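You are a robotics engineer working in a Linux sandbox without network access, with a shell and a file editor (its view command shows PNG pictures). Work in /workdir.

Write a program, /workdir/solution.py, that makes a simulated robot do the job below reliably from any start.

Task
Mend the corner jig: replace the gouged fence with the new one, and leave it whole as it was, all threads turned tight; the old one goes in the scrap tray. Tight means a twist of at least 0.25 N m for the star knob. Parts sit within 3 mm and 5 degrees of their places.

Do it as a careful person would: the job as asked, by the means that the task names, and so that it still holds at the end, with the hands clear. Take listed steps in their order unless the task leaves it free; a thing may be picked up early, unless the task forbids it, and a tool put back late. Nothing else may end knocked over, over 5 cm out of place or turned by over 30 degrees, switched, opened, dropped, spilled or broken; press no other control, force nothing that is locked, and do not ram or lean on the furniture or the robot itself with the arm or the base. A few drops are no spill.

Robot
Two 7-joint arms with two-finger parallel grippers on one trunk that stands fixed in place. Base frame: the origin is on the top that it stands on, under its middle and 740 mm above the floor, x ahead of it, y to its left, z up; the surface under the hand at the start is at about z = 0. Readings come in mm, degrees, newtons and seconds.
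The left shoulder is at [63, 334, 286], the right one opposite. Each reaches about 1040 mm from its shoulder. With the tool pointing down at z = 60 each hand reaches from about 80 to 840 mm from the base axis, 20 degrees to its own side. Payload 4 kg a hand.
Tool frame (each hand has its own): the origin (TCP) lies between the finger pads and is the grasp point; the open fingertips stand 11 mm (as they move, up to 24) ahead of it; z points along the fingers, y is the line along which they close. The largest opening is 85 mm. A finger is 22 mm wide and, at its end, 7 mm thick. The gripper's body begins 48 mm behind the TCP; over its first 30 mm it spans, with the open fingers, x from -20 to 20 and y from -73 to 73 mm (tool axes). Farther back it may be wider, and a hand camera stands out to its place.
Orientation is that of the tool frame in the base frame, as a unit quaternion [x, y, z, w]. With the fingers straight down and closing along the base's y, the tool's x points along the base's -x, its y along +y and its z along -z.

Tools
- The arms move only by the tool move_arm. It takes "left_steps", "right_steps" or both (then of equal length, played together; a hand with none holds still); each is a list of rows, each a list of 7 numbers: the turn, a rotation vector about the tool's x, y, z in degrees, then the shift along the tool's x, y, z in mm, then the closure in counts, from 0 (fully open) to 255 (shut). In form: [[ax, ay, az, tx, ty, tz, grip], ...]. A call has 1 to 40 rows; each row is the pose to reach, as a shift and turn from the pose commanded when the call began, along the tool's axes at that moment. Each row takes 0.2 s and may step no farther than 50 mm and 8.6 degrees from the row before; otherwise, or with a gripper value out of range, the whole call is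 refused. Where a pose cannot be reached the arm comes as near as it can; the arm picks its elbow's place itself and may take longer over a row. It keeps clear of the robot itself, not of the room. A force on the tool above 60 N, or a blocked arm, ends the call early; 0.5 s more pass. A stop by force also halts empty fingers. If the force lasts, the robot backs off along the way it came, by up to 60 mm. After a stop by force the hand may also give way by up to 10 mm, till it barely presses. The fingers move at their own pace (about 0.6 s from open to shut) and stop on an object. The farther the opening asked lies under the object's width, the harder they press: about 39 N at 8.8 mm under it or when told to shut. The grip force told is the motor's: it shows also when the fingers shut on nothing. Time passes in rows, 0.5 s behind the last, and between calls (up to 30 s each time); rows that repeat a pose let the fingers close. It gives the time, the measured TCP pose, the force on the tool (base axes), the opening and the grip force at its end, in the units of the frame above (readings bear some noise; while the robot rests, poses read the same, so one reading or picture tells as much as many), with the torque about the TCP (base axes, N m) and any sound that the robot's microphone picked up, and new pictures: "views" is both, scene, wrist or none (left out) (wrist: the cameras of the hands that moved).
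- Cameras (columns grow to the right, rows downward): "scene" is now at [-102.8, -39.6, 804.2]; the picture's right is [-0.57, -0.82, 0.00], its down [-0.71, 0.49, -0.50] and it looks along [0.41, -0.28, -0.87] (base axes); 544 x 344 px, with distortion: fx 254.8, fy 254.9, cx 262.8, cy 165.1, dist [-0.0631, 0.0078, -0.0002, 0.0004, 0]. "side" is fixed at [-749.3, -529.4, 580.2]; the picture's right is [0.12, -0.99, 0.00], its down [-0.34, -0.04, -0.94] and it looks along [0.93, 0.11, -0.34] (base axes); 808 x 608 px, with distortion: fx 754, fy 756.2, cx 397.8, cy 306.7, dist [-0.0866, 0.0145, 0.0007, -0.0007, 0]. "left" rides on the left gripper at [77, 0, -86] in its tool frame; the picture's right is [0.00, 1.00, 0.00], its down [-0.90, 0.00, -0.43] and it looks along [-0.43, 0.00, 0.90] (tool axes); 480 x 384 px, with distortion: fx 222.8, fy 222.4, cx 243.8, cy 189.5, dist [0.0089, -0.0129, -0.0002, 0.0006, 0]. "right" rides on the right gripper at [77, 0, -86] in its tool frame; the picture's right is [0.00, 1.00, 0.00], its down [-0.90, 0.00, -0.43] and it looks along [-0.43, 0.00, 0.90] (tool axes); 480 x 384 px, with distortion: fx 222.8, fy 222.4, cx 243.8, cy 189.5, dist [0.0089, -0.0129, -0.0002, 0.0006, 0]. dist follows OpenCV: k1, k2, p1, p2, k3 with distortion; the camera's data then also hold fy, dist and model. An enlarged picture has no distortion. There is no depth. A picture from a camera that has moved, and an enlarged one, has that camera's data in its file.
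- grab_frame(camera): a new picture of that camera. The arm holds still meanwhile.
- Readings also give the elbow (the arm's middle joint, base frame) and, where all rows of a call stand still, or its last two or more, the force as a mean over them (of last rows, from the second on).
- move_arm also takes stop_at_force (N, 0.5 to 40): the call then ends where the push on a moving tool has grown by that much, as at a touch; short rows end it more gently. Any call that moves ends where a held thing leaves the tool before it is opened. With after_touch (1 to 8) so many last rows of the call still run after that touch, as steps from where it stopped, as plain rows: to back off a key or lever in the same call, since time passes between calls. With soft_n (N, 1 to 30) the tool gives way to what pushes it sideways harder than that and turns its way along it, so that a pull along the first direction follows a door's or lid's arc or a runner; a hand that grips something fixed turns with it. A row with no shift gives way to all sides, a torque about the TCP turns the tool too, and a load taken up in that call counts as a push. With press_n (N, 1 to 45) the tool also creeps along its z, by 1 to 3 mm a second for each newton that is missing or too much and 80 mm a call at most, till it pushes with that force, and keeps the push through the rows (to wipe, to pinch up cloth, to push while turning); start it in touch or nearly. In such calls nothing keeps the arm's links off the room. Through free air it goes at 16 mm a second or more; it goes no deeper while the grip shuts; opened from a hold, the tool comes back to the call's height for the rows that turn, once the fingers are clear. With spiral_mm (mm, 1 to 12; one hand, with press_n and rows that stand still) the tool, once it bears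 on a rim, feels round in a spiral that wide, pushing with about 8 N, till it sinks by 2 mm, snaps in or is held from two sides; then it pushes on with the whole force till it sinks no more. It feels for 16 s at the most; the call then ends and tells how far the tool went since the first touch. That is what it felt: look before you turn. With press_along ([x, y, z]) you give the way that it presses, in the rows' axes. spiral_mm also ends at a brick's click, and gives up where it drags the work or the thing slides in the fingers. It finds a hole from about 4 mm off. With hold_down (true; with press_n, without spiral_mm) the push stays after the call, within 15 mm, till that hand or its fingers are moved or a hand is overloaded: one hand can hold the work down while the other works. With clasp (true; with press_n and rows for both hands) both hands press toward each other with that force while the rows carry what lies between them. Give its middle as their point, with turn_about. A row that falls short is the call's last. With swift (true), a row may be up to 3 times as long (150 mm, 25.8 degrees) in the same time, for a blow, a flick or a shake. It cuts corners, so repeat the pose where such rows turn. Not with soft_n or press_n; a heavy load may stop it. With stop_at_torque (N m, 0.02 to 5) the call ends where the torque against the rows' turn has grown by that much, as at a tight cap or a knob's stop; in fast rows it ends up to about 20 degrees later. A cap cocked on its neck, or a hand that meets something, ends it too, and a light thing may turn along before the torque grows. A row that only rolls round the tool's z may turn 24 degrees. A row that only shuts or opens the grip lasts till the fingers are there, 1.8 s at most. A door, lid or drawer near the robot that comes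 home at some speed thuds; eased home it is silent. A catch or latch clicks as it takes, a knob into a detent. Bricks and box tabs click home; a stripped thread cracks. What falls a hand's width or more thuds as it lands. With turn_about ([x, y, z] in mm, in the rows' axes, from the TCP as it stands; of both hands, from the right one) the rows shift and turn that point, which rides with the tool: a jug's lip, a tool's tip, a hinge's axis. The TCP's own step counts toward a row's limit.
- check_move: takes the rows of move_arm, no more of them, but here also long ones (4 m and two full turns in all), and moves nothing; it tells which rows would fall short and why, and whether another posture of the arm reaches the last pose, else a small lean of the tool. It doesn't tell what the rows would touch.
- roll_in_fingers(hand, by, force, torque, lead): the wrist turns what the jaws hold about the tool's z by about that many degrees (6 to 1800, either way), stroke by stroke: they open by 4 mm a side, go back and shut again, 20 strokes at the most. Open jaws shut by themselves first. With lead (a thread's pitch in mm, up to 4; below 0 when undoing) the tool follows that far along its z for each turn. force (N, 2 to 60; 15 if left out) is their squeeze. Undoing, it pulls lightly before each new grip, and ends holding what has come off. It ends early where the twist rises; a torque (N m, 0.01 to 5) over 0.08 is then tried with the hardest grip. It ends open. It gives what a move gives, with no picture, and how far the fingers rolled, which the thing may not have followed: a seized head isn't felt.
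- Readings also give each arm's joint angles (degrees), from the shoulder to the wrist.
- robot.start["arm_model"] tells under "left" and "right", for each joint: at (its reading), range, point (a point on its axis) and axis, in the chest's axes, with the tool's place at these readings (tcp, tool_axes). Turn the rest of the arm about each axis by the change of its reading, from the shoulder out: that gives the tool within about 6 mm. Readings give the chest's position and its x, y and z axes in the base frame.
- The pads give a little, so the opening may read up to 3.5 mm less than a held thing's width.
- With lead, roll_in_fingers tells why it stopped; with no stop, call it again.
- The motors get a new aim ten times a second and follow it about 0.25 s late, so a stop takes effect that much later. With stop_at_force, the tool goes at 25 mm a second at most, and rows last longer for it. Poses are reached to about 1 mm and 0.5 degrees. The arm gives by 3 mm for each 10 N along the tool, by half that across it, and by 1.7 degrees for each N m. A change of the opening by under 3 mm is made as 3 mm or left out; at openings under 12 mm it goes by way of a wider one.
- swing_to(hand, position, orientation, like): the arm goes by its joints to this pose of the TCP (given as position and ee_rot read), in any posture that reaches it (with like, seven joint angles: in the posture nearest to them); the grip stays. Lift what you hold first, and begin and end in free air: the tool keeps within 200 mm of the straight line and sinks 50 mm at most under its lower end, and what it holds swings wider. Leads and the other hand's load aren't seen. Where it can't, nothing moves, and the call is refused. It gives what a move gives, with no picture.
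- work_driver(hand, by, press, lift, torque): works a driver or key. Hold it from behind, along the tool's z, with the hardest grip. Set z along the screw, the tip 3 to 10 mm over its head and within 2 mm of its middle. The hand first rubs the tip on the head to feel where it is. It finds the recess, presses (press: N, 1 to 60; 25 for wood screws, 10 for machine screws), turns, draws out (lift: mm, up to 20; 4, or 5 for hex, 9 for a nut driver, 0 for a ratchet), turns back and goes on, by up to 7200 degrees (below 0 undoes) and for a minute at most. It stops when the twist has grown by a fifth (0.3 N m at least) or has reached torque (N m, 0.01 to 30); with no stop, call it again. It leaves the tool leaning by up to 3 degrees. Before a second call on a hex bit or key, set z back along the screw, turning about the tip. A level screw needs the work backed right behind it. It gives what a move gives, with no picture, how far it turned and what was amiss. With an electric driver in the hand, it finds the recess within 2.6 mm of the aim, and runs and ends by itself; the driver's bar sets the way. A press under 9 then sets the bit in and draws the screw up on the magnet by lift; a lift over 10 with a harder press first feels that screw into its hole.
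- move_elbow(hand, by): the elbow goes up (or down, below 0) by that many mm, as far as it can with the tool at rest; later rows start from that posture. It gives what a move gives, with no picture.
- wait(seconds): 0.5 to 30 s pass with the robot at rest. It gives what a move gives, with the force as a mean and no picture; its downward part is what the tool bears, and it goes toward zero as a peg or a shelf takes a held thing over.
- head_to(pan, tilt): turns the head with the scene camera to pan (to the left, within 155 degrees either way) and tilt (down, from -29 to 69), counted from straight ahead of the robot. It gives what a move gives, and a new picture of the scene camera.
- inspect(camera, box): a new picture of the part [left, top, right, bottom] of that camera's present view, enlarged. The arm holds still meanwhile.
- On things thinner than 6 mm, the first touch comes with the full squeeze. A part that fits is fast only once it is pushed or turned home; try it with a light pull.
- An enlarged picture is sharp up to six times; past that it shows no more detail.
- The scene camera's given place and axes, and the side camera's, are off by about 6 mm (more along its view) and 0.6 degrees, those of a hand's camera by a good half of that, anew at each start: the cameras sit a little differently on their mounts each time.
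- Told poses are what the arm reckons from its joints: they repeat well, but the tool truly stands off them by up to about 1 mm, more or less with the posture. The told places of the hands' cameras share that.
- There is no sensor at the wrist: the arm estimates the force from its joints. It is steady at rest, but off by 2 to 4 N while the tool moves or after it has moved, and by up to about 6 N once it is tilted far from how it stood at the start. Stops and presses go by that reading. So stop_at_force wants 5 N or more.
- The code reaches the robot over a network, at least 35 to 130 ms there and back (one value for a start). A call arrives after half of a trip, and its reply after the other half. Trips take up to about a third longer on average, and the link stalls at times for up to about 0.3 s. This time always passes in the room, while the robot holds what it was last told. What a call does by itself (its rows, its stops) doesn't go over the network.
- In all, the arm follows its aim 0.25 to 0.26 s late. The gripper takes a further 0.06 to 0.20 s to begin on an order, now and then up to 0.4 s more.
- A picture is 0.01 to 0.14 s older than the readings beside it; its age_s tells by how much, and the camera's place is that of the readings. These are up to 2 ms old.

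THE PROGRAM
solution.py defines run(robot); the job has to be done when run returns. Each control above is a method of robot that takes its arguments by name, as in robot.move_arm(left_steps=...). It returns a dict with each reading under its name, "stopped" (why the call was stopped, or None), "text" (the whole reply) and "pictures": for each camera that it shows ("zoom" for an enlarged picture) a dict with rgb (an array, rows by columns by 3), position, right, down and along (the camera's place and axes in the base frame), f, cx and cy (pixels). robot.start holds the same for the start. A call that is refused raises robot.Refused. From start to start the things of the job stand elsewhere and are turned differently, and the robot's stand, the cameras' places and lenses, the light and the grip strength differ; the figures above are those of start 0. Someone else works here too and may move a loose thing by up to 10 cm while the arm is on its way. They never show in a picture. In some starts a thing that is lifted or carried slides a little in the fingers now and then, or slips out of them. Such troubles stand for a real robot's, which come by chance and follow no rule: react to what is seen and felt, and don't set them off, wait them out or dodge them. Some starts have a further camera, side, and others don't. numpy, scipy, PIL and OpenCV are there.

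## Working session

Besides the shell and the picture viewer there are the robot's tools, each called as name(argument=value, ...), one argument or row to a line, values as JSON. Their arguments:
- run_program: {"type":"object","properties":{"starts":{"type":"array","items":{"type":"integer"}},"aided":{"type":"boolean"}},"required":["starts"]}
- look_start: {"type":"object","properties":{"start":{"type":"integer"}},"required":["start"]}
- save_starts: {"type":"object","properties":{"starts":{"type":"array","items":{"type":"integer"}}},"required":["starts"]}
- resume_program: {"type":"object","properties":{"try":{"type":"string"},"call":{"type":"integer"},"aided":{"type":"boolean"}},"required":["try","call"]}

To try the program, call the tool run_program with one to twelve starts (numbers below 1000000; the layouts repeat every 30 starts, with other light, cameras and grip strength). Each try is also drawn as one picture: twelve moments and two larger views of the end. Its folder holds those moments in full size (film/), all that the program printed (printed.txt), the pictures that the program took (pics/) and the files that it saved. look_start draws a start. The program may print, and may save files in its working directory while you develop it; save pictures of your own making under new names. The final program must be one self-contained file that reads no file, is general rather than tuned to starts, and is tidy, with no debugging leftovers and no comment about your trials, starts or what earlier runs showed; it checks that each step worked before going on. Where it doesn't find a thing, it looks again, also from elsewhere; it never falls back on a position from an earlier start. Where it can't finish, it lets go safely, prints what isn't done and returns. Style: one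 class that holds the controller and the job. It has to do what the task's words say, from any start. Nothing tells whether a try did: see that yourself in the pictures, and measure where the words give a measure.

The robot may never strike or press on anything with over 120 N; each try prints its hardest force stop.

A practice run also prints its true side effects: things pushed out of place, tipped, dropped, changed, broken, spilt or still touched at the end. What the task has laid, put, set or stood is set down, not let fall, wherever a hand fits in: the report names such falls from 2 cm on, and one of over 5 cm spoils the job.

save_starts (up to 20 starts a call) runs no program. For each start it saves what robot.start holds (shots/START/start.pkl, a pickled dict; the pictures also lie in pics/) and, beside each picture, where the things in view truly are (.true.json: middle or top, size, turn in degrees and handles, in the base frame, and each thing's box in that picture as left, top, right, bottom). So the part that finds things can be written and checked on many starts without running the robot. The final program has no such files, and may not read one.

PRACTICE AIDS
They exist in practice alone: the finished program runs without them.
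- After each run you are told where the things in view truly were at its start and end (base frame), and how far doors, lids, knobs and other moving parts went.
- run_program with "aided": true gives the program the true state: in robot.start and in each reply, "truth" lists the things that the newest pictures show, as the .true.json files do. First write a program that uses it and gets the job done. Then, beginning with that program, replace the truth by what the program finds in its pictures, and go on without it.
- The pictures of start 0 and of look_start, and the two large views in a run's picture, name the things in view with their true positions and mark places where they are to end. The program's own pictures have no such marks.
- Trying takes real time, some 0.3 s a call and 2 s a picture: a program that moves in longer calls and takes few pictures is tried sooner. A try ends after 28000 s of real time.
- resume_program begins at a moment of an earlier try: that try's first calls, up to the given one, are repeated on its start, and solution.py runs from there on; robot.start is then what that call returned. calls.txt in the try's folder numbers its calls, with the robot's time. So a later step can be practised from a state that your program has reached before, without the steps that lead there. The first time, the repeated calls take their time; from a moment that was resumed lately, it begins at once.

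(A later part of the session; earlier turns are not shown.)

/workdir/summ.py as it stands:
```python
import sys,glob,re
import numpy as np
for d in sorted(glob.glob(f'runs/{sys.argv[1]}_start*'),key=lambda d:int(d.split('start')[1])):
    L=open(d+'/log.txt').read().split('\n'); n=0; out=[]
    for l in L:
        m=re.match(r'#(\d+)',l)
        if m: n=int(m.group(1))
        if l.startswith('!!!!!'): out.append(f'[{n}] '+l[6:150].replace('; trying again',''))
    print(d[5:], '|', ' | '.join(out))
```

```bash
cd /workdir && cat src/e_job.py
```

```text
    # ---------------------------------------------------------------- keeping track of things

    def seat(self, name):
        """Where a part belongs on the plate."""
        u, v = STUDS[name == 'near knob'] if PARTS[name] is KNOB else (0, 0)
        return self.at['plate'] @ pose(u, v, PARTS[name]['seat'])

    def middle(self, name):
        return apply(self.at[name], rim_points(PARTS[name])[0].mean(0))

    def survey(self):
        """Find the leaflet, the jig, the tray, the new fence and the bare bench; calibrate the camera."""
        self.rise(max(0, 330 - self.tool()[2, 3]))
        views = []
        for stations in ([(-35, 430), (-5, 400), (25, 340), (55, 290)], [(40, 450), (5, 520), (-30, 550), (-65, 400)]):
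            for bearing, radius in stations:
                self.travel(pose(*SHOULDER[:2], 330, bearing) @ hand_pose(radius, 0, 0, 90))
                views.append(self.capture())
            self.learn_bench_tone(views)
            self.leaflet = None
            self.leaflet = self.find_leaflet(views)
            found = [self.spot(name, views, z) for name, z in (('clamp bar', 35), ('tray', 0), ('new fence', 0))]
            if all(found) and self.leaflet is not None:
                break
        if not all(found):
            raise RuntimeError('the jig, the tray or the new fence is not to be seen')
        self.bench = ndimage.median_filter(self.tint_map(views, 'bench', 0) > 0, 5)
        self.at['plate'] = pose(*self.at['clamp bar'][:2, 3], 0, yaw_of(self.at['clamp bar']))
        for name in ('old fence', 'far knob', 'near knob'):
            self.at[name] = self.seat(name)

    def calibrate(self):
        views = []
        for u, v, z, heading in [(70, -20, 125, 95), (0, -40, 110, 180), (70, -50, 190, 260), (30, -20, 115, 325),
                                 (-30, -30, 190, 200)]:
            self.travel(self.at['plate'] @ hand_pose(u, v, z, heading))
            views.append(self.capture())
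        plate = self.fit_grid(views, self.at['plate'], calibrate=True)
        if plate is None:
            self.find_plate()
            raise InterruptedError('the holes of the plate were not seen')
        self.move_plate(plate)
        for name in ('clamp bar', 'old fence', 'far knob', 'near knob'):
            self.at[name] = self.seat(name)

    def move_plate(self, plate):
        """Note the plate's new pose; what lies on it has gone along."""
        old = self.at['plate']
        for name in self.at:
            if self.outside(PLATE['boxes'], old, self.at[name][:2, 3]) < 0 and self.at[name][2, 3] > 10:
                self.at[name] = plate @ inv(old) @ self.at[name]
        self.at['plate'] = plate

    def track_plate(self, view):
        plate = self.fit_grid([view], self.at['plate'])
        if plate is None or abs(apply(plate, GRID) - apply(self.at['plate'], GRID)).max() > 8:
            self.find_plate()
            raise InterruptedError('the plate was not seen where it had been')
        self.move_plate(plate)

    def find_plate(self):
        for heading in (180, 260, 100):
            guess = self.at['plate']
            view = self.look_down_on(apply(guess, (60, -30, 0)), 240, yaw_of(guess) + heading, aside=70)
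            plate = self.fit_grid([view], guess)
            if plate is not None:
                self.move_plate(plate)
                return
        raise RuntimeError('the plate is not to be seen')

    def confirm(self, name, views, spread=LEVEL):
        """Refine a thing's pose if the pictures show it about where it is thought to be."""
        part = PARTS[name]
        fits = [self.fit_outline(views, part, self.at[name] @ pose(yaw=turn), spread)
                for turn in ((0, 15, 30, 45) if part is KNOB else (0,))]
        frame, share = max(fits, key=lambda fit: fit[1])
        self.note('confirm', name, frame, share, views)
        if share > 0.5:
            self.at[name] = frame
        return share > 0.5

    def guess(self, name, views, z):
        """The score and pose of the best match for a thing that lies about level at this height."""
        part = PARTS[name]
        evidence = self.tint_map(views, part['tint'], z + part['height'] - 2)
        for other, frame in self.at.items():
            if other != name and PARTS[other].get('tint') == part['tint'] and abs(frame[2, 3] - z) < 60:
                evidence[self.outside(PARTS[other]['boxes'], frame, self.map_xy) < 3] = -1
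        turns = [0] if part is KNOB else range(-90, 90, 5) if part is TRAY else range(-180, 180, 5)
        score, frame = self.match_footprint(evidence, part['boxes'], turns)[0]
        self.note('spot', name, raised(frame, z), score, views)
        return score, raised(frame, z)

    def spot(self, name, views, z):
        score, frame = self.guess(name, views, z)
        if score > 0.4:
            self.at[name] = frame
            self.confirm(name, views)
        return score > 0.4

    def spot_fallen(self, name, views):
        """Search the pictures for a thing that may lie on the bench, on something else or aslant."""
        part = PARTS[name]
        fits = [self.fit_outline(views, part, frame @ pose(yaw=turn), LOOSE, (15, 10, 6, 4, 2.5, 1.5))
                for score, frame in (self.guess(name, views, z) for z in (0, 17, 35, 52)) if score > 0.2
                for turn in ((0, 20, 40) if part is KNOB else (0,))]
        frame, share = max(fits, key=lambda fit: fit[1], default=(None, 0))
        if share < 0.55:
            return False
        self.note('confirm', name, frame, share, views)
        self.at[name] = frame
        height = min((0, 4, PLATE_TOP, BAR['seat']), key=lambda z: abs(z - frame[2, 3]))
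        if tilt_of(frame) < (10 if part is KNOB else 2) and abs(height - frame[2, 3]) < 3:
            self.at[name] = levelled(frame, height)
        return True

    def lose(self, name, how):
        self.lost = name
        raise InterruptedError(f'the {name} {how}')

    def find_again(self, name):
        """Look for a thing that has been moved or has fallen, first near its last place, then all over."""
        last = self.middle(name)
        self.rise(max(0, 150 - self.tool()[2, 3]))
        self.set_opening(FULL_OPEN)
        for spot in (last, self.at['plate'][:3, 3], (250, -150), (550, -600)):
            views = [self.look_down_on(spot, 210, yaw_of(self.tool()) + turn, aside=70) for turn in (0, 90, -180)]
            if self.spot_fallen(name, views):
                self.lost = None
                return
        raise RuntimeError(f'the {name} is not to be seen')

    # ---------------------------------------------------------------- picking and placing

    @staticmethod
    def grips(part):
        """Tool poses in the part's axes, each with how awkward it is; the usual one has none."""
        u, v, z = part['grip']
        if part is KNOB:
            return [(0, hand_pose(0, 0, z, heading)) for heading in range(0, 360, 60)]
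        (_, inner_v, end_u, _), (outer_u, end_v, inner_u, _) = part['boxes']
        places = [(abs(a - u), a, v, 0) for a in np.arange(u, end_u - 20, 15)]
        places += [(10 + inner_v - b, (outer_u + inner_u) / 2, b, 90) for b in np.arange(inner_v - 22, end_v + 15, -15)]
        grips = [(0, hand_pose(u, v, z, 180))]
        for cost, a, b, axis in places:
            for lean in (0, 12, -12, 24, -24, 36, -36, 45, -45):
                for heading in (axis, axis + 180):
                    tips = pose(a, b, z - 24 + 11 * abs(np.sin(np.radians(lean))))
                    grips.append((20 + cost + 1.5 * abs(lean), tips @ hand_pose(0, 0, 0, heading, lean) @ pose(z=-24)))
        return sorted(grips, key=lambda grip: grip[0])

    def can_grip(self, tool, part, solids):
        hand = np.concatenate(hand_blocks(part['width'] + 20, 18))
        return all(self.in_reach(raised(tool, lift), 238 if part is KNOB else 252)
                   and self.clearance(apply(raised(tool, lift), hand), solids) > (10 if lift else 3)
                   for lift in (0, 60))

    def choose_grip(self, name):
        part, solids = PARTS[name], self.obstacles(leave_out=[name])
        grips = [grip for _, grip in self.grips(part)]
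        if part is KNOB:
            grips.sort(key=lambda grip: abs(twist_of(self.at[name] @ grip) - 10))
        for grip in grips:
            if self.can_grip(self.at[name] @ grip, part, solids):
                return grip
        raise RuntimeError(f'the fingers cannot get at the {name}')

    def reach_for(self, name):
        """Look at a thing from close by and put the open fingers round it."""
        part = PARTS[name]
        self.set_opening(FULL_OPEN)
        above = raised(self.at[name] @ self.choose_grip(name), 60)
        if part is KNOB:
            view = self.look_down_on(self.at[name][:3, 3], above[2, 3], yaw_of(above))
        else:
            self.travel(above)
            view = self.capture()
        if norm(self.at[name][:2, 3] - self.seat(name)[:2, 3]) < 5 and self.at[name][2, 3] > 10:
            self.track_plate(view)
        if not self.confirm(name, [view]):
            self.lose(name, 'was not where it had been')
        grip = self.choose_grip(name)
        goal = self.at[name] @ grip
        self.opening = part['width'] + 20
        self.travel(raised(goal, 30))
        self.set_opening(self.opening)
        if self.straight(goal, stop_at_force=10):
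            self.lose(name, 'could not be reached, the fingers met something')
        self.settle(goal, [(0, 0, 20)], 0.35 if part is KNOB else 0.6)

    def take_hold(self, name):
        self.set_opening(0)
        if not -4 < self.width() - PARTS[name]['width'] < 6:
            self.set_opening(PARTS[name]['width'] + 20)
            self.lose(name, 'was missed by the fingers')
        self.held, self.in_hand = name, inv(self.tool()) @ self.at[name]

    def pick(self, name):
        if self.held != name:
            self.reach_for(name)
            on_studs = self.at[name][2, 3] > 10 and norm(self.at[name][:2, 3] - self.seat(name)[:2, 3]) < 5
            self.take_hold(name)
            if self.rise(max((STUD_TOP + 10 if on_studs else CARRY_HEIGHT) - self.at[name][2, 3], 15), stop_at_force=14):
                raise InterruptedError(f'the {name} caught on something')

    def check_grip(self, view):
        """Measure how the fence or the bar sits in the fingers."""
        tool = self.tool_in(view)
        frame, share = self.fit_outline([view], PARTS[self.held], tool @ self.in_hand, np.array([8, 1, 8, 1, 8, 1]))
        self.note('grip', self.held, frame, share, [view])
        if share > 0.5:
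            self.in_hand = inv(tool) @ frame
        return share > 0.5

    def release(self, z):
        name = self.let_go()
        self.at[name] = levelled(self.at[name], z)
        self.set_opening(max(self.width(), PARTS[name]['width']) + 14)
        self.rise(max(35, 72 - self.tool()[2, 3]))

    def set_down(self, place):
        """Carry what is held to a place and lower it until it bears on what is there."""
        self.travel(raised(place @ inv(self.in_hand), CARRY_HEIGHT - place[2, 3]))
        if PARTS[self.held] is not KNOB:
            self.check_grip(self.capture())
        goal = place @ inv(self.in_hand)
        self.straight(raised(goal, self.tool()[2, 3] - goal[2, 3]))
        touched = self.straight(raised(goal, -6), stop_at_force=7)
        if not touched or self.tool()[2, 3] > goal[2, 3] + 5:
            self.rise(25)
            raise InterruptedError(f'the {self.held} did not come to rest where it should')
        self.release(place[2, 3])

    def free_place(self, name):
        """The nearest bare place on the bench where the held part can lie and be taken by its usual grip."""
        part, solids = PARTS[name], self.obstacles()
        body = np.concatenate(blocks(part, 12))
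        room = ndimage.distance_transform_edt(self.bench) * 3
        start = self.tool() @ self.in_hand
        places = []
        for yaw in range(0, 360, 10):
            footprint = (self.stencil(part['boxes'], yaw) < 0).astype(np.uint8)
            margin = cv2.erode(room, footprint, borderValue=0)[::2, ::2]
            xy = self.map_xy[::2, ::2][margin > 4]
            costs = (norm(xy - start[:2, 3], axis=1) + abs(wrap(yaw - yaw_of(start))) * 0.6
                     + 12 * np.maximum(20 - margin[margin > 4], 0))
            places += [(cost, x, y, yaw) for cost, (x, y) in zip(costs, xy)]
        for _, x, y, yaw in sorted(places):
            place = pose(x, y, 0, yaw)
            tools = [place @ inv(self.in_hand), place @ hand_pose(*part['grip'], 180)]
            if (all(self.in_reach(tool, 262) for tool in tools) and self.clearance(apply(place, body), solids) > 10
                    and all(self.can_grip(tool, part, solids) for tool in tools)):
                return place
        raise RuntimeError(f'there is no room on the bench for the {name}')

    # ---------------------------------------------------------------- the steps of the job

    def roll(self, by, **options):
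        self.state = self.robot.roll_in_fingers(hand='right', by=by, lead=float(np.sign(by)), force=30, **options)
        self.opening = self.width()
        return self.state['stopped'] or ''

    def remove_knob(self, name):
        if name not in self.undone:
            self.reach_for(name)
            for _ in range(4):
                if 'come off' in self.roll(-1500):
                    break
            else:
                raise RuntimeError(f'the {name} does not come off')
            self.undone.add(name)
            self.opening = 0
            self.held, self.in_hand = name, inv(hand_pose(*KNOB['grip'], 0))
            self.rise(12)
        self.pick(name)
        solids = self.obstacles(leave_out=['plate'])
        for u, v in KNOB_PARKING:
            place = self.at['plate'] @ pose(u, v, PLATE_TOP)
            for grip in sorted((grip for _, grip in self.grips(KNOB)), key=lambda grip: abs(twist_of(place @ grip) - twist_of(self.tool()))):
                if self.clearance(place[None, :3, 3], solids) > 24 and self.can_grip(place @ grip, KNOB, solids):
                    return self.set_down(place @ grip @ self.in_hand)
        raise RuntimeError(f'there is no room for the {name}')

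    def put_aside(self, name):
        self.pick(name)
        self.set_down(self.free_place(name))

    def scrap(self, name):
        self.pick(name)
        tray = self.at['tray']
        places = [tray @ pose(yaw=turn) @ pose(7.5, -10, 4) for turn in (0, 180)]
        self.set_down(min(places, key=lambda place: abs(twist_of(place @ inv(self.in_hand)))))

    def press_down(self, force, rows):
        down = self.tool()[:3, :3].T @ (0, 0, -1)
        return self.send([np.eye(4)] * rows, press_n=force, press_along=down.round(4).tolist())

    def mount(self, name):
        """Put the fence or the bar over the studs."""
        part = PARTS[name]
        self.pick(name)
        if norm(turn_of(self.in_hand @ hand_pose(*part['grip'], 180))) > 8 or norm(inv(self.in_hand)[:3, 3] - part['grip']) > 12:
            self.set_down(self.free_place(name))
            return self.mount(name)
        hover = STUD_TOP + 4 - part['seat']
        self.travel(raised(self.seat(name), hover + 10) @ inv(self.in_hand))
        for _ in range(5):
            view = self.capture()
            self.track_plate(view)
            if not self.check_grip(view):
                raise InterruptedError(f'the {name} is not seen in the fingers')
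            error = view['eye'] @ inv(view['told'] @ self.mount_fix)
            goal = inv(error) @ raised(self.seat(name), hover) @ inv(self.in_hand)
            holes = apply(self.in_hand, [(u, v, 0) for u, v in STUDS])
            miss = apply(view['told'] @ inv(self.camera_mount), holes) - apply(goal, holes)
            self.note('miss', name, miss, view)
            if norm(miss[:, :2], axis=1).max() < 0.55 and abs(miss[:, 2]).max() < 2.5:
                break
            self.straight(goal)
            self.settle(goal, holes, 0.35)
        self.press_down(8, 25)
        if (self.tool() @ self.in_hand)[2, 3] > part['seat'] + 3:
            self.rise(raised(goal, 10)[2, 3] - self.tool()[2, 3])
            raise InterruptedError(f'the {name} did not go over the studs')
        self.release(part['seat'])
        if not self.is_seated(name):
            raise InterruptedError(f'the {name} does not lie in its place')

    def is_seated(self, name):
        view = self.capture()
        self.track_plate(view)
        self.at[name] = self.seat(name)
        if not self.confirm(name, [view], LOOSE):
            return False
        corners = np.concatenate(blocks(PARTS[name]))
        return norm(apply(self.at[name], corners) - apply(self.seat(name), corners), axis=1).max() < 4

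    def refit_knob(self, name):
        """Start a knob on its stud, try it with a light pull, and turn it tight."""
        if name in self.undone:
            self.pick(name)
            stud = raised(self.seat(name), STUD_TOP + 3 - KNOB['seat'])
            solids = self.obstacles()
            grips = [stud @ hand_pose(*KNOB['grip'], heading) for heading in range(0, 360, 10)]
            start = min((tool for tool in grips if self.can_grip(tool, KNOB, solids)), key=lambda tool: abs(twist_of(tool) - 100))
            self.travel(raised(start, 10))
            self.straight(start)
            view = self.capture()
            self.note('knob', name, view)
            self.settle(start, [(0, 0, 37)], 0.3)
            self.press_down(6, 8)
            self.send([pose(yaw=20 * k) for k in range(1, 11)], press_n=6)
            low = self.tool()[2, 3]
            self.send([pose(z=-4)] * 3)
            if self.tool()[2, 3] - low > 3.2:
                self.rise(10)
                raise InterruptedError(f'the {name} did not take to its thread')
            self.send([pose(z=3)])
            self.let_go()
            self.undone.remove(name)
            self.at[name] = self.seat(name)
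            self.set_opening(55)
            self.turn_hand(180)
        for _ in range(4):
            if 'torque asked' in self.roll(1500, torque=0.5):
                break
        else:
            raise RuntimeError(f'the {name} does not get tight')
        self.rise(40)

    def persist(self, step, *names):
        """Do a step; where something got in its way, take it up again from how things are now."""
        for _ in range(6):
            try:
                if self.lost:
                    self.find_again(self.lost)
                return step(*names)
            except InterruptedError as trouble:
                print(f'{trouble}; trying again')
        raise RuntimeError('too many tries went wrong')

    def run(self):
        steps = [('clear the way', self.stow_left_arm), ('find the things', self.survey),
                 ('measure the jig', self.calibrate),
                 ('take off the far knob', self.remove_knob, 'far knob'),
                 ('take off the near knob', self.remove_knob, 'near knob'),
                 ('take off the clamp bar', self.put_aside, 'clamp bar'),
                 ('scrap the gouged fence', self.scrap, 'old fence'),
                 ('fit the new fence', self.mount, 'new fence'),
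                 ('put back the clamp bar', self.mount, 'clamp bar'),
                 ('tighten the near knob', self.refit_knob, 'near knob'),
                 ('tighten the far knob', self.refit_knob, 'far knob')]
        try:
            while steps:
                self.note('step', steps[0][0])
                self.persist(*steps[0][1:])
                steps.pop(0)
            print('The jig is mended.')
        except (RuntimeError, self.robot.Refused) as trouble:
            print(f'Stopped: {trouble}. Not done: {", ".join(step[0] for step in steps)}.')
        self.rise(60)


def run(robot):
    JigMender(robot).run()
```

```bash
cd /workdir && cat src/c_vision.py
```

```text
    # ---------------------------------------------------------------- pictures

    def capture(self):
        """A wrist picture with its camera, its colour ratios and the pixels that the hand leaves clear."""
        picture = self.robot.grab_frame(camera='right')['pictures']['right']
        told = camera_pose(picture)
        rgb = np.asarray(picture['rgb'], np.float32)
        soft = cv2.GaussianBlur(rgb, (0, 0), 0.8)
        logs = np.log(soft + 4) - np.log(1 - (soft / 260) ** 6) / 6  # the second term undoes the highlights' roll-off
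        view = dict(told=told, eye=told @ self.mount_fix, rgb=rgb, light=logs[..., 1],
                    chroma=logs[..., :2] - logs[..., 1:], dist=picture['dist'],
                    focal=np.array([picture['f'], picture['fy']]),
                    centre=np.array([picture['cx'], picture['cy']]) - 0.5)
        clear = np.ones(rgb.shape[:2], np.uint8)
        for block in hand_blocks(self.width(), 10)[:9]:
            pixels = self.project(view, apply(self.tool(), block))
            pixels = pixels[pixels[:, 0] > -1e4]
            if len(pixels) > 2:
                cv2.fillConvexPoly(clear, cv2.convexHull(pixels.astype(np.int32)), 0)
        view['clear'] = cv2.erode(clear, np.ones((7, 7)), borderValue=0).astype(np.float32)
        return view

    def tool_in(self, view):
        """The tool's pose as the picture has it."""
        return view['eye'] @ inv(self.camera_mount @ self.mount_fix)

    @staticmethod
    def project(view, points, eye=None):
        """Pixels of base-frame points; far outside the picture for points outside the lens's field."""
        local = apply(inv(view['eye'] if eye is None else eye), points)
        depth = np.maximum(local[..., 2], 1e-3)
        x, y = local[..., 0] / depth, local[..., 1] / depth
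        k1, k2, p1, p2, _ = view['dist']
        r2 = x * x + y * y
        gain = 1 + r2 * (k1 + k2 * r2)
        bent = np.stack([x * gain + 2 * p1 * x * y + p2 * (r2 + 2 * x * x),
                         y * gain + 2 * p2 * x * y + p1 * (r2 + 2 * y * y)], -1)
        return np.where((r2 < 3.5)[..., None], bent * view['focal'] + view['centre'], -2e4)

    @staticmethod
    def sample(image, pixels):
        pixels = pixels.astype(np.float32)
        return cv2.remap(image.astype(np.float32), pixels[..., 0], pixels[..., 1], cv2.INTER_LINEAR)

    def tint(self, view, name):
        """How well each pixel has the named colour, from 0 to 1, judged against the bench."""
        red, yellow = np.moveaxis(view['chroma'] - self.bench_tone, -1, 0)
        light = view['light'] - np.percentile(view['light'][view['clear'] > 0], 65)
        if name == 'red':
            return ramp(red, 0.55, 0.95)
        if name == 'yellow':
            return ramp(yellow, 0.8, 1.2) * ramp(red, 0.8, 0.6)
        if name == 'wood':
            return ramp(yellow, 0.09, 0.18) * ramp(yellow, 1.0, 0.8) * ramp(red, 0.75, 0.55) * ramp(light, -1.3, -0.9)
        if name == 'black':
            return ramp(light, -0.35, -0.75) * ramp(red, 0.5, 0.3)
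        if name == 'paper':
            return ramp(red, 0.015, 0.04) * ramp(yellow, -0.05, -0.01) * ramp(yellow, 0.9, 0.7)
        return ramp(abs(red), 0.05, 0.025) * ramp(abs(yellow), 0.14, 0.08) * ramp(light, -1.0, -0.7)

    def learn_bench_tone(self, views):
        """The bench is the commonest colour; taking it as the reference removes the camera's cast."""
        tones = np.concatenate([cv2.blur(view['chroma'], (7, 7))[view['clear'] > 0] for view in views])
        counts, reds, yellows = np.histogram2d(*tones.T, bins=100, range=[(-0.5, 0.5)] * 2)
        i, j = np.unravel_index(ndimage.gaussian_filter(counts, 1.5).argmax(), counts.shape)
        self.bench_tone = np.array([reds[i], yellows[j]]) + 0.005

    def tint_map(self, views, name, z):
        """The colour on a level plane, seen from above: 1 there, -1 not there, 0 not seen."""
        points = np.dstack([self.map_xy, np.full(self.map_xy.shape[:2], z)])
        total, weight = 0, 0
        for view in views:
            pixels = self.project(view, points)
            seen = self.sample(view['clear'], pixels)
            if self.leaflet is not None:
                seen *= ~self.behind_leaflet(view['eye'][:3, 3], points)
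            total += seen * (2 * self.sample(self.tint(view, name), pixels) - 1)
            weight += seen
        return (total / np.maximum(weight, 1)).astype(np.float32)

    def behind_leaflet(self, eye, points):
        enter, leave = np.zeros(points.shape[:-1]), np.ones(points.shape[:-1])
        for plane in solid(apply(self.leaflet, LEAFLET)):
            rate = (points - eye) @ plane[:3] + 1e-9
            crossing = (5 - plane[3] - eye @ plane[:3]) / rate
            enter = np.where(rate < 0, np.maximum(enter, crossing), enter)
            leave = np.where(rate > 0, np.minimum(leave, crossing), leave)
        return enter < leave

    # ---------------------------------------------------------------- finding things

    @staticmethod
    def outside(boxes, frame, xy):
        """How far points on the bench lie outside a footprint; below zero inside it."""
        u, v = np.moveaxis((xy - frame[:2, 3]) @ frame[:2, :2], -1, 0)
        return np.min([np.max([u0 - u, u - u1, v0 - v, v - v1], 0) for u0, v0, u1, v1 in boxes], 0)

    def stencil(self, boxes, yaw):
        half = int(np.hypot(*np.abs(boxes).reshape(-1, 2).max(0)) / 3) + 8
        offsets = np.arange(-half, half + 1) * 3.0
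        return self.outside(boxes, pose(yaw=yaw), np.stack(np.meshgrid(offsets, offsets), -1))

    def match_footprint(self, evidence, boxes, yaws, ignore=()):
        """For each turn, the score (1 at best) and place of a footprint on a tint map; the best first."""
        matches = []
        for yaw in yaws:
            inside = self.stencil(boxes, yaw) < -1
            ring = abs(self.stencil([*boxes, *ignore], yaw) - 8) < 6
            if ignore:
                ring &= self.stencil(boxes, yaw) < 14
            kernel = (0.6 * inside / inside.sum() - 0.4 * ring / ring.sum()).astype(np.float32)
            _, score, _, (i, j) = cv2.minMaxLoc(cv2.filter2D(evidence, -1, kernel, borderType=cv2.BORDER_CONSTANT))
            matches.append((score, pose(*self.map_xy[j, i], 0, yaw)))
        return sorted(matches, key=lambda match: -match[0])

    def find_leaflet(self, views):
        """The standing leaflet, by the outline of its sloping face, or None."""
        matches = self.match_footprint(self.tint_map(views, 'paper', 0), [(-210, -96, 210, -56)],
                                       range(-180, 180, 4), ignore=[(-210, -56, 210, -30)])
        slope = LEAFLET[1] - LEAFLET[0]
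        up = slope / norm(slope)
        bottom = np.linspace((-200, -96, 0), (200, -96, 0), 40)
        side = np.linspace(10, norm(slope) - 10, 20)[:, None] * up
        border = np.r_[bottom, LEAFLET[0] + side, LEAFLET[3] + side]
        inward = np.repeat([up, (1, 0, 0), (-1, 0, 0)], [40, 20, 20], 0)
        pairs = np.stack([border + 7 * inward, border - 7 * inward])
        papers = [cv2.GaussianBlur(self.tint(view, 'paper'), (0, 0), 2) for view in views]

        def contrast(frame):
            total = 0
            for view, paper in zip(views, papers):
                pixels = self.project(view, apply(frame, pairs))
                paper_in, paper_out = self.sample(paper, pixels)
                total += (paper_in - paper_out) @ self.sample(view['clear'], pixels).min(0)
            return total

        best = max((guess @ pose(u) for _, guess in matches[:12] for u in range(-120, 121, 6)), key=contrast)
        for size in np.geomspace(16, 2, 20):
            tries = self.chance.normal(size=(25, 3)) * (size, size / 2, size / 6)
            best = max([best] + [best @ pose(u, v, 0, yaw) for u, v, yaw in tries], key=contrast)
        return best if contrast(best) > 40 else None

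    def edge_marks(self, view, part, frame, reach):
        """Where the picture shows the part's rim: model points, found pixels and directions across."""
        points, normals = rim_points(part)
        world, outward = apply(frame, points), normals @ frame[:3, :3].T
        pixels = self.project(view, world)
        along = self.project(view, world + np.cross(frame[:3, 2], outward)) - pixels
        across = along[:, ::-1] * (1, -1) / (norm(along, axis=1, keepdims=True) + 1e-9)
        scale = ((self.project(view, world + outward) - pixels) * across).sum(1)
        across *= np.sign(scale)[:, None]
        wall = ((self.project(view, world - part['height'] * frame[:3, 2]) - pixels) * across).sum(1)
        limit = np.clip(reach * abs(scale), 2, 30)
        steps = np.arange(-limit.max() - 4, limit.max() + 4.1, 0.5)
        lines = pixels[:, None] + steps[:, None] * across[:, None]
        slope = norm(ndimage.gaussian_filter1d(self.sample(view['rgb'], lines), 2, axis=1, order=1), axis=2)
        colour = self.sample(self.tint(view, part['tint']), lines)
        drop = np.roll(colour, 5, 1) - np.roll(colour, -5, 1)
        peak = (slope >= np.roll(slope, 1, 1)) & (slope >= np.roll(slope, -1, 1))
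        usable = peak & (drop > 0.3) & (abs(steps) <= limit[:, None]) & (self.sample(view['clear'], lines) > 0.99)
        score = np.where(usable, slope * drop, 0)
        best = score.argmax(1).clip(1, len(steps) - 2)
        row = np.arange(len(points))
        before, middle, after = (slope[row, best + k] for k in (-1, 0, 1))
        offset = steps[best] + 0.25 * (before - after) / np.minimum(before - 2 * middle + after, -1e-6)
        shown = (wall < 0.5) & (self.sample(view['clear'], pixels[None])[0] > 0.99)
        found = shown & (score[row, best] > 0.5)
        return points[found], (pixels + offset[:, None] * across)[found], across[found], shown.sum()

    def fit_outline(self, views, part, guess, spread, reaches=(10, 5, 2.5, 1.5)):
        """Refine a part's pose on its edges, within six spreads (shifts, turns) in its own axes.

        Gives the pose and the share of the rim in view that lies on an edge of the picture.
        """
        pivot = pose(*rim_points(part)[0].mean(0))
        change = np.zeros(6)

        def moved(change):
            return guess @ pivot @ motion(change[:3], change[3:]) @ inv(pivot)

        def misses(change):
            frame = moved(change)
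            return np.concatenate([((self.project(view, apply(frame, points)) - pixels) * across).sum(1)
                                   for view, (points, pixels, across, _) in zip(views, marks)])

        for reach in reaches:
            marks = [self.edge_marks(view, part, moved(change), reach) for view in views]
            weights = np.ones(sum(len(mark[0]) for mark in marks))
            for _ in range(4):
                change = least_squares(lambda c: np.r_[weights * misses(c), c / spread], change, method='lm').x
                weights = 1 / np.hypot(1, misses(change) / (0.3 * reach))
        shown = sum(mark[3] for mark in marks)
        return moved(change), (abs(misses(change)) < 1.2).sum() / max(shown, 20)

    def grid_marks(self, view, guess):
        """The plate's holes in a picture, as plate points and pixels; the guess settles which is which."""
        offsets = np.arange(-210, 210, 0.7)
        uv = np.stack(np.meshgrid(offsets, offsets), -1)
        pixels = self.project(view, apply(guess, np.dstack([uv, np.full(uv.shape[:2], PLATE_TOP)])))
        grey = cv2.GaussianBlur(self.sample(view['rgb'][..., 1], pixels), (0, 0), 1)
        clear = self.sample(view['clear'], pixels)
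        dip = 1 - cv2.GaussianBlur(grey, (0, 0), 1.5) / (cv2.GaussianBlur(grey, (0, 0), 6) + 1)
        x, y = np.meshgrid(np.arange(-9, 10), np.arange(-9, 10))
        radius = np.hypot(x, y)
        ring, disc = abs(radius - 8.3) < 0.7, radius < 7.5
        dots = []
        for j, i in np.argwhere((dip > 0.12) & (dip == cv2.dilate(dip, np.ones((11, 11))))):
            window = np.s_[j - 9:j + 10, i - 9:i + 10]
            patch = grey[window]
            if patch.shape != radius.shape or clear[window].min() < 0.99:
                continue
            ground = np.median(patch[ring])
            if patch[ring].min() > 0.72 * ground > patch[9, 9] * 1.1:
                ink = disc * np.maximum(0.8 * ground + 0.2 * patch[9, 9] - patch, 0)
                dots.append(uv[j, i] + 0.7 * np.array([(ink * x).sum(), (ink * y).sum()]) / ink.sum())
        dots = np.reshape(dots, (-1, 2))
        links = (dots[:, None] - dots).reshape(-1, 2) @ (1, 1j)
        links = links[abs(abs(links) - 25) < 2.5]
        if len(links) < 8:
            return GRID[:0], dots[:0]
        square = dots @ pose(yaw=np.degrees(np.angle((links ** 4).sum())) / 4)[:2, :2]
        phase = np.angle(np.exp(2j * np.pi / 25 * (square - GRID[0, :2])).sum(0)) * 25 / (2 * np.pi)
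        shifts = sorted(phase + 25 * lattice((-5, -5, 0), (5, 5, 0), 1)[:, :2], key=norm)
        gaps = max((norm(square[:, None] - shift - GRID[:, :2], axis=2) for shift in shifts),
                   key=lambda gaps: (gaps < 4).sum())
        dot, hole = np.nonzero(gaps < 4)
        return GRID[hole], self.project(view, apply(guess, np.c_[dots[dot], np.full(len(dot), PLATE_TOP)]))

    def fit_grid(self, views, guess, calibrate=False):
        """The plate's pose by its holes, or None. Each view may carry a small pose error of the arm,
        which is taken out of it; with calibrate, the camera's seat on the hand is found as well."""
        sightings = [(view, *self.grid_marks(view, guess)) for view in views]
        sightings = [sighting for sighting in sightings if len(sighting[1]) >= 8]
        if len(sightings) < (3 if calibrate else 1):
            return None
        seat_spread = np.repeat([3.5, 0.35], 3) if calibrate else np.full(6, 1e-4)
        spread = np.r_[[100, 100, 30], seat_spread, np.tile(np.repeat([0.4, 0.06], 3), len(sightings))]

        def unpack(scaled):
            change = scaled * spread
            fix = self.mount_fix @ motion(change[3:6], change[6:9])
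            eyes = [view['told'] @ fix @ motion(error[:3], error[3:])
                    for (view, _, _), error in zip(sightings, change[9:].reshape(-1, 6))]
            return guess @ pose(change[0], change[1], 0, change[2]), fix, eyes

        def misses(scaled):
            plate, _, eyes = unpack(scaled)
            return np.concatenate([(self.project(view, apply(plate, holes), eye) - pixels).ravel()
                                   for (view, holes, pixels), eye in zip(sightings, eyes)])

        scaled = np.zeros(len(spread))
        weights = 1.0
        for _ in range(3):
            scaled = least_squares(lambda s: np.r_[weights * misses(s) / 0.2, s], scaled, method='lm').x
            weights = 1 / np.hypot(1, misses(scaled) / 0.4)
        if np.median(abs(misses(scaled))) > 0.5:
            return None
        plate, self.mount_fix, eyes = unpack(scaled)
        for (view, _, _), eye in zip(sightings, eyes):
            view['eye'] = eye
        return plate
```

```bash
cd /workdir && python3 summ.py 013; awk '/===== tighten the near knob/{f=1} f' runs/013_start0/log.txt | cut -c1-330
```

```text
013_start0 | [165] the plate was not seen where it had been | [200] Stopped: the near knob does not get tight. Not done: tighten the near knob, tighten the far knob.
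013_start1 | [149] the clamp bar slipped out of the fingers | [222] Stopped: the near knob does not get tight. Not done: tighten the near knob, tighten the far knob.
013_start2 | [173] Stopped: the near knob does not get tight. Not done: tighten the near knob, tighten the far knob.
013_start3 | [37] the far knob did not come to rest where it should | [116] the new fence did not go over the studs | [138] the new fence did not go over the studs | [194] Stopped: the near knob does not get tight. Not done: tighten the near knob, tighten the far knob.
013_start4 | [89] the old fence slipped out of the fingers | [106] the old fence caught on something | [107] the old fence slipped out of the fingers | [125] the old fence caught on something | [126] the old fence slipped out of the fingers | [136] Stopped: the fingers cannot get at the old fence. Not done: scrap the gouged fence, fit the new fence, put back the clamp bar, tighten the near 
013_start6 | [130] the new fence did not go over the studs | [149] the new fence did not go over the studs | [161] the new fence did not go over the studs | [169] the new fence did not go over the studs | [199] the new fence did not go over the studs | [228] the new fence did not go over the studs | [228] Stopped: too many tries went wrong. Not done: fit the new fence, put back the clamp bar, tighten the near knob, tighten the far knob.
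013_start7 | [58] the near knob did not come to rest where it should | [62] the near knob did not come to rest where it should | [66] the near knob did not come to rest where it should | [70] the near knob did not come to rest where it should | [74] the near knob did not come to rest where it should | [78] the near knob did not come to rest where it should | [78] Stopped: too many tries went wrong. Not done: take off the near knob, take off the clamp bar, scrap the gouged fence, fit the new fence, put bac
013_start8 | [94] the new fence could not be reached, the fingers met something | [111] the new fence slipped out of the fingers | [132] the hand did not arrive (out of reach) | [133] the hand did not arrive (out of reach) | [134] the hand did not arrive (out of reach) | [135] the hand did not arrive (out of reach) | [135] Stopped: too many tries went wrong. Not done: fit the new fence, put back the clamp bar, tighten the near knob, tighten the far knob.
013_start9 | [90] Stopped: the fingers cannot get at the new fence. Not done: fit the new fence, put back the clamp bar, tighten the near knob, tighten the far kn
013_start10 | [147] the plate was not seen where it had been | [185] Stopped: the near knob does not get tight. Not done: tighten the near knob, tighten the far knob.
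013_start11 | [158] the plate was not seen where it had been | [206] Stopped: the near knob does not get tight. Not done: tighten the near knob, tighten the far knob.
013_start12 | [186] Stopped: the near knob does not get tight. Not done: tighten the near knob, tighten the far knob.
===== tighten the near knob
#180 t642 move 1x [0. 0. 0. 0. 0. 0. 0.]  -> [ 372.5 -320.    94.8] h135.6 l0.0 F [-1.2, 0.0, 0.4] w 85.3 J [ 27  32 129 -21] 
#181 t646 move 18x [  -0.    -0.  -120.1  178.1  119.6  -19.2    0. ]  -> [ 417.4 -529.6  115.5] h-104.2 l0.3 F [-0.7, -0.7, 0.1] w 85.3 J [-30   0 110 105] 
#182 grab_frame
   confirm near knob centre [ 435.21 -455.1    31.  ] [74.83  0.  ] share 0.73 
#183 t647 move 4x [ 0.3  0.   1.  76.6 -1.2 31.4 91. ]  -> [ 434.6 -455.2   83.1] h-105.0 l0.3 F [-1.0, -0.4, 0.3] w 55.2 J [-19   0 114  93] 
#184 t648 move 1x [ 0.  0.  0.  0.  0.  0. 91.]  -> [ 434.7 -455.    83. ] h-105.0 l0.1 F [-0.9, -0.5, 0.4] w 55.2 J [-19   0 114  93] 
#185 t650 move 2x [ 0.1  0.1  0.2  0.1  0.5 29.  91. ] {'stop_at_force': 10} -> [ 435.  -455.2   54.4] h-105.4 l0.2 F [0.2, 0.2, 0.9] w 55.2 J [-19   0 115  92] 
#186 t652 move 1x [  0.   0.   0.   0.   0.   0. 255.]  -> [ 434.7 -455.1   54.7] h-105.4 l0.2 F [-0.6, 0.4, 0.9] w 34.4 J [-19   0 115  92] 
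      TRUTH star knob [(390.0, -502.0, 31.0, 136.0, 0), (434.0, -455.0, 31.0, -165.0, 1)]
#187 t653 move 2x [  0.    0.   -0.   -0.1   0.  -27.  255. ] {'stop_at_force': 14} -> [ 434.9 -455.3   81.5] h-105.4 l0.1 F [-1.2, 0.8, -0.2] w 34.4 J [-19  -1 114  92] 
      TRUTH star knob [(390.0, -502.0, 31.0, 136.0, 0), (435.0, -455.0, 58.0, -165.0, 1)]
#188 t656 move 8x [  -0.1    0.1  -21.2   59.8 -180.3  -20.4  255. ]  -> [ 277.1 -350.   102. ] h-83.8 l0.3 F [0.2, -0.6, -0.7] w 34.4 J [-14 -10 143  97] 
      TRUTH star knob [(390.0, -502.0, 31.0, 136.0, 0), (277.0, -350.0, 79.0, -144.0, 1)]
#189 t656 move 1x [ -0.1  -0.2   0.4   0.3   0.   10.  255. ]  -> [ 277.  -349.6   92.8] h-84.5 l0.1 F [0.3, -0.4, -0.1] w 34.4 J [-13  -9 144  95] 
      TRUTH star knob [(390.0, -502.0, 31.0, 136.0, 0), (277.0, -349.0, 69.0, -144.0, 1)]
#190 grab_frame
      TRUTH star knob [(390.0, -502.0, 31.0, 136.0, 0), (277.0, -350.0, 69.0, -144.0, 1)]
#191 t658 move 8x [  0.   0.   0.   0.   0.   0. 255.] {'press_n': 6} -> [ 276.7 -349.2   89.1] h-84.4 l0.1 F [-0.8, -1.4, 6.3] w 34.4 J [-12  -8 144  94] 
      TRUTH clamp bar [(354.0, -367.0, 40.0, -44.0, 0)]
      TRUTH star knob [(389.0, -502.0, 31.0, 136.0, 0), (276.0, -349.0, 65.0, -144.0, 0)]
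      TRUTH jig plate [(360.0, -389.0, 26.0, -44.0, 0)]
#192 t664 move 10x [  -0.   -0. -160.    0.    0.    0.  255.] {'press_n': 6} -> [ 276.7 -349.2   88.3] h75.4 l0.1 F [-1.4, 0.2, 6.9] w 34.4 J [ 32  47 146 -61] 
      TRUTH star knob [(389.0, -502.0, 31.0, 136.0, 0), (276.0, -349.0, 65.0, 16.0, 0)]
#193 t665 move 3x [  0.   0.   0.   0.   0.  -4. 255.]  -> [ 276.6 -349.3   88.4] h75.3 l0.1 F [1.1, 0.1, -8.6] w 34.4 J [  2   8 145 -93] 
      TRUTH star knob [(389.0, -502.0, 31.0, 136.0, 0), (276.0, -349.0, 65.0, 15.0, 0)]
#194 t666 move 1x [  0.   0.   0.   0.   0.   3. 255.]  -> [ 276.6 -349.3   88.3] h75.4 l0.1 F [-0.7, 0.2, 1.3] w 34.4 J [  2   8 145 -92] 
      TRUTH star knob [(389.0, -502.0, 31.0, 136.0, 0), (276.0, -349.0, 65.0, 16.0, 0)]
#195 t667 move 1x [ 0.  0.  0.  0.  0.  0. 91.]  -> [ 276.6 -349.3   88.3] h75.4 l0.1 F [-0.6, 0.5, 1.5] w 54.4 J [  2   8 145 -92] 
      TRUTH star knob [(389.0, -502.0, 31.0, 136.0, 0), (276.0, -349.0, 65.0, 15.0, 0)]
#196 t670 move 10x [  -0.   -0. -180.    0.    0.    0.   91.]  -> [ 277.5 -348.9   88.4] h-104.5 l0.4 F [-0.5, -1.2, 0.8] w 54.4 J [-58 -75 143  10] 
#197 t712 roll   {'by': 1500, 'lead': 1.0, 'force': 30, 'torque': 0.5} -> [ 277.1 -349.2   88.9] h-17.4 l0.3 F [-1.9, -0.9, 1.2] w 39.3 J [  10   18  145 -176] the arm has no room for the strokes fingers rolled=256.0 strokes=7
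      TRUTH star knob [(389.0, -502.0, 31.0, 136.0, 0), (276.0, -349.0, 64.0, 121.0, 0)]
#198 t745 roll   {'by': 1500, 'lead': 1.0, 'force': 30, 'torque': 0.5} -> [ 277.  -349.3   89.1] h-17.2 l0.3 F [-1.8, -0.7, 1.2] w 39.3 J [  10   18  145 -176] the arm has no room for the strokes fingers rolled=2.0 strokes=5
#199 t775 roll   {'by': 1500, 'lead': 1.0, 'force': 30, 'torque': 0.5} -> [ 276.9 -349.3   89.3] h-17.2 l0.3 F [-1.7, -0.7, 1.7] w 39.3 J [  10   18  145 -176] the arm has no room for the strokes fingers rolled=2.0 strokes=5
#200 t807 roll   {'by': 1500, 'lead': 1.0, 'force': 30, 'torque': 0.5} -> [ 276.9 -349.3   89.5] h-17.1 l0.3 F [-1.7, -0.8, 1.3] w 39.3 J [  10   18  145 -176] the arm has no room for the strokes fingers rolled=2.0 strokes=5
!!!!! Stopped: the near knob does not get tight. Not done: tighten the near knob, tighten the far knob.
#201 t808 move 3x [ -0.   -0.   -0.   -0.1   0.3 -60.  138. ]  -> [ 277.1 -349.2  150. ] h-17.1 l0.4 F [0.5, -1.1, 0.4] w 39.7 J [  69   83  140 -176] 
      TRUTH new fence [(356.0, -382.0, 26.0, -44.0, 0)]
mount [ 1.78 -0.06  7.05] [-0.16  0.13  0.15]
```

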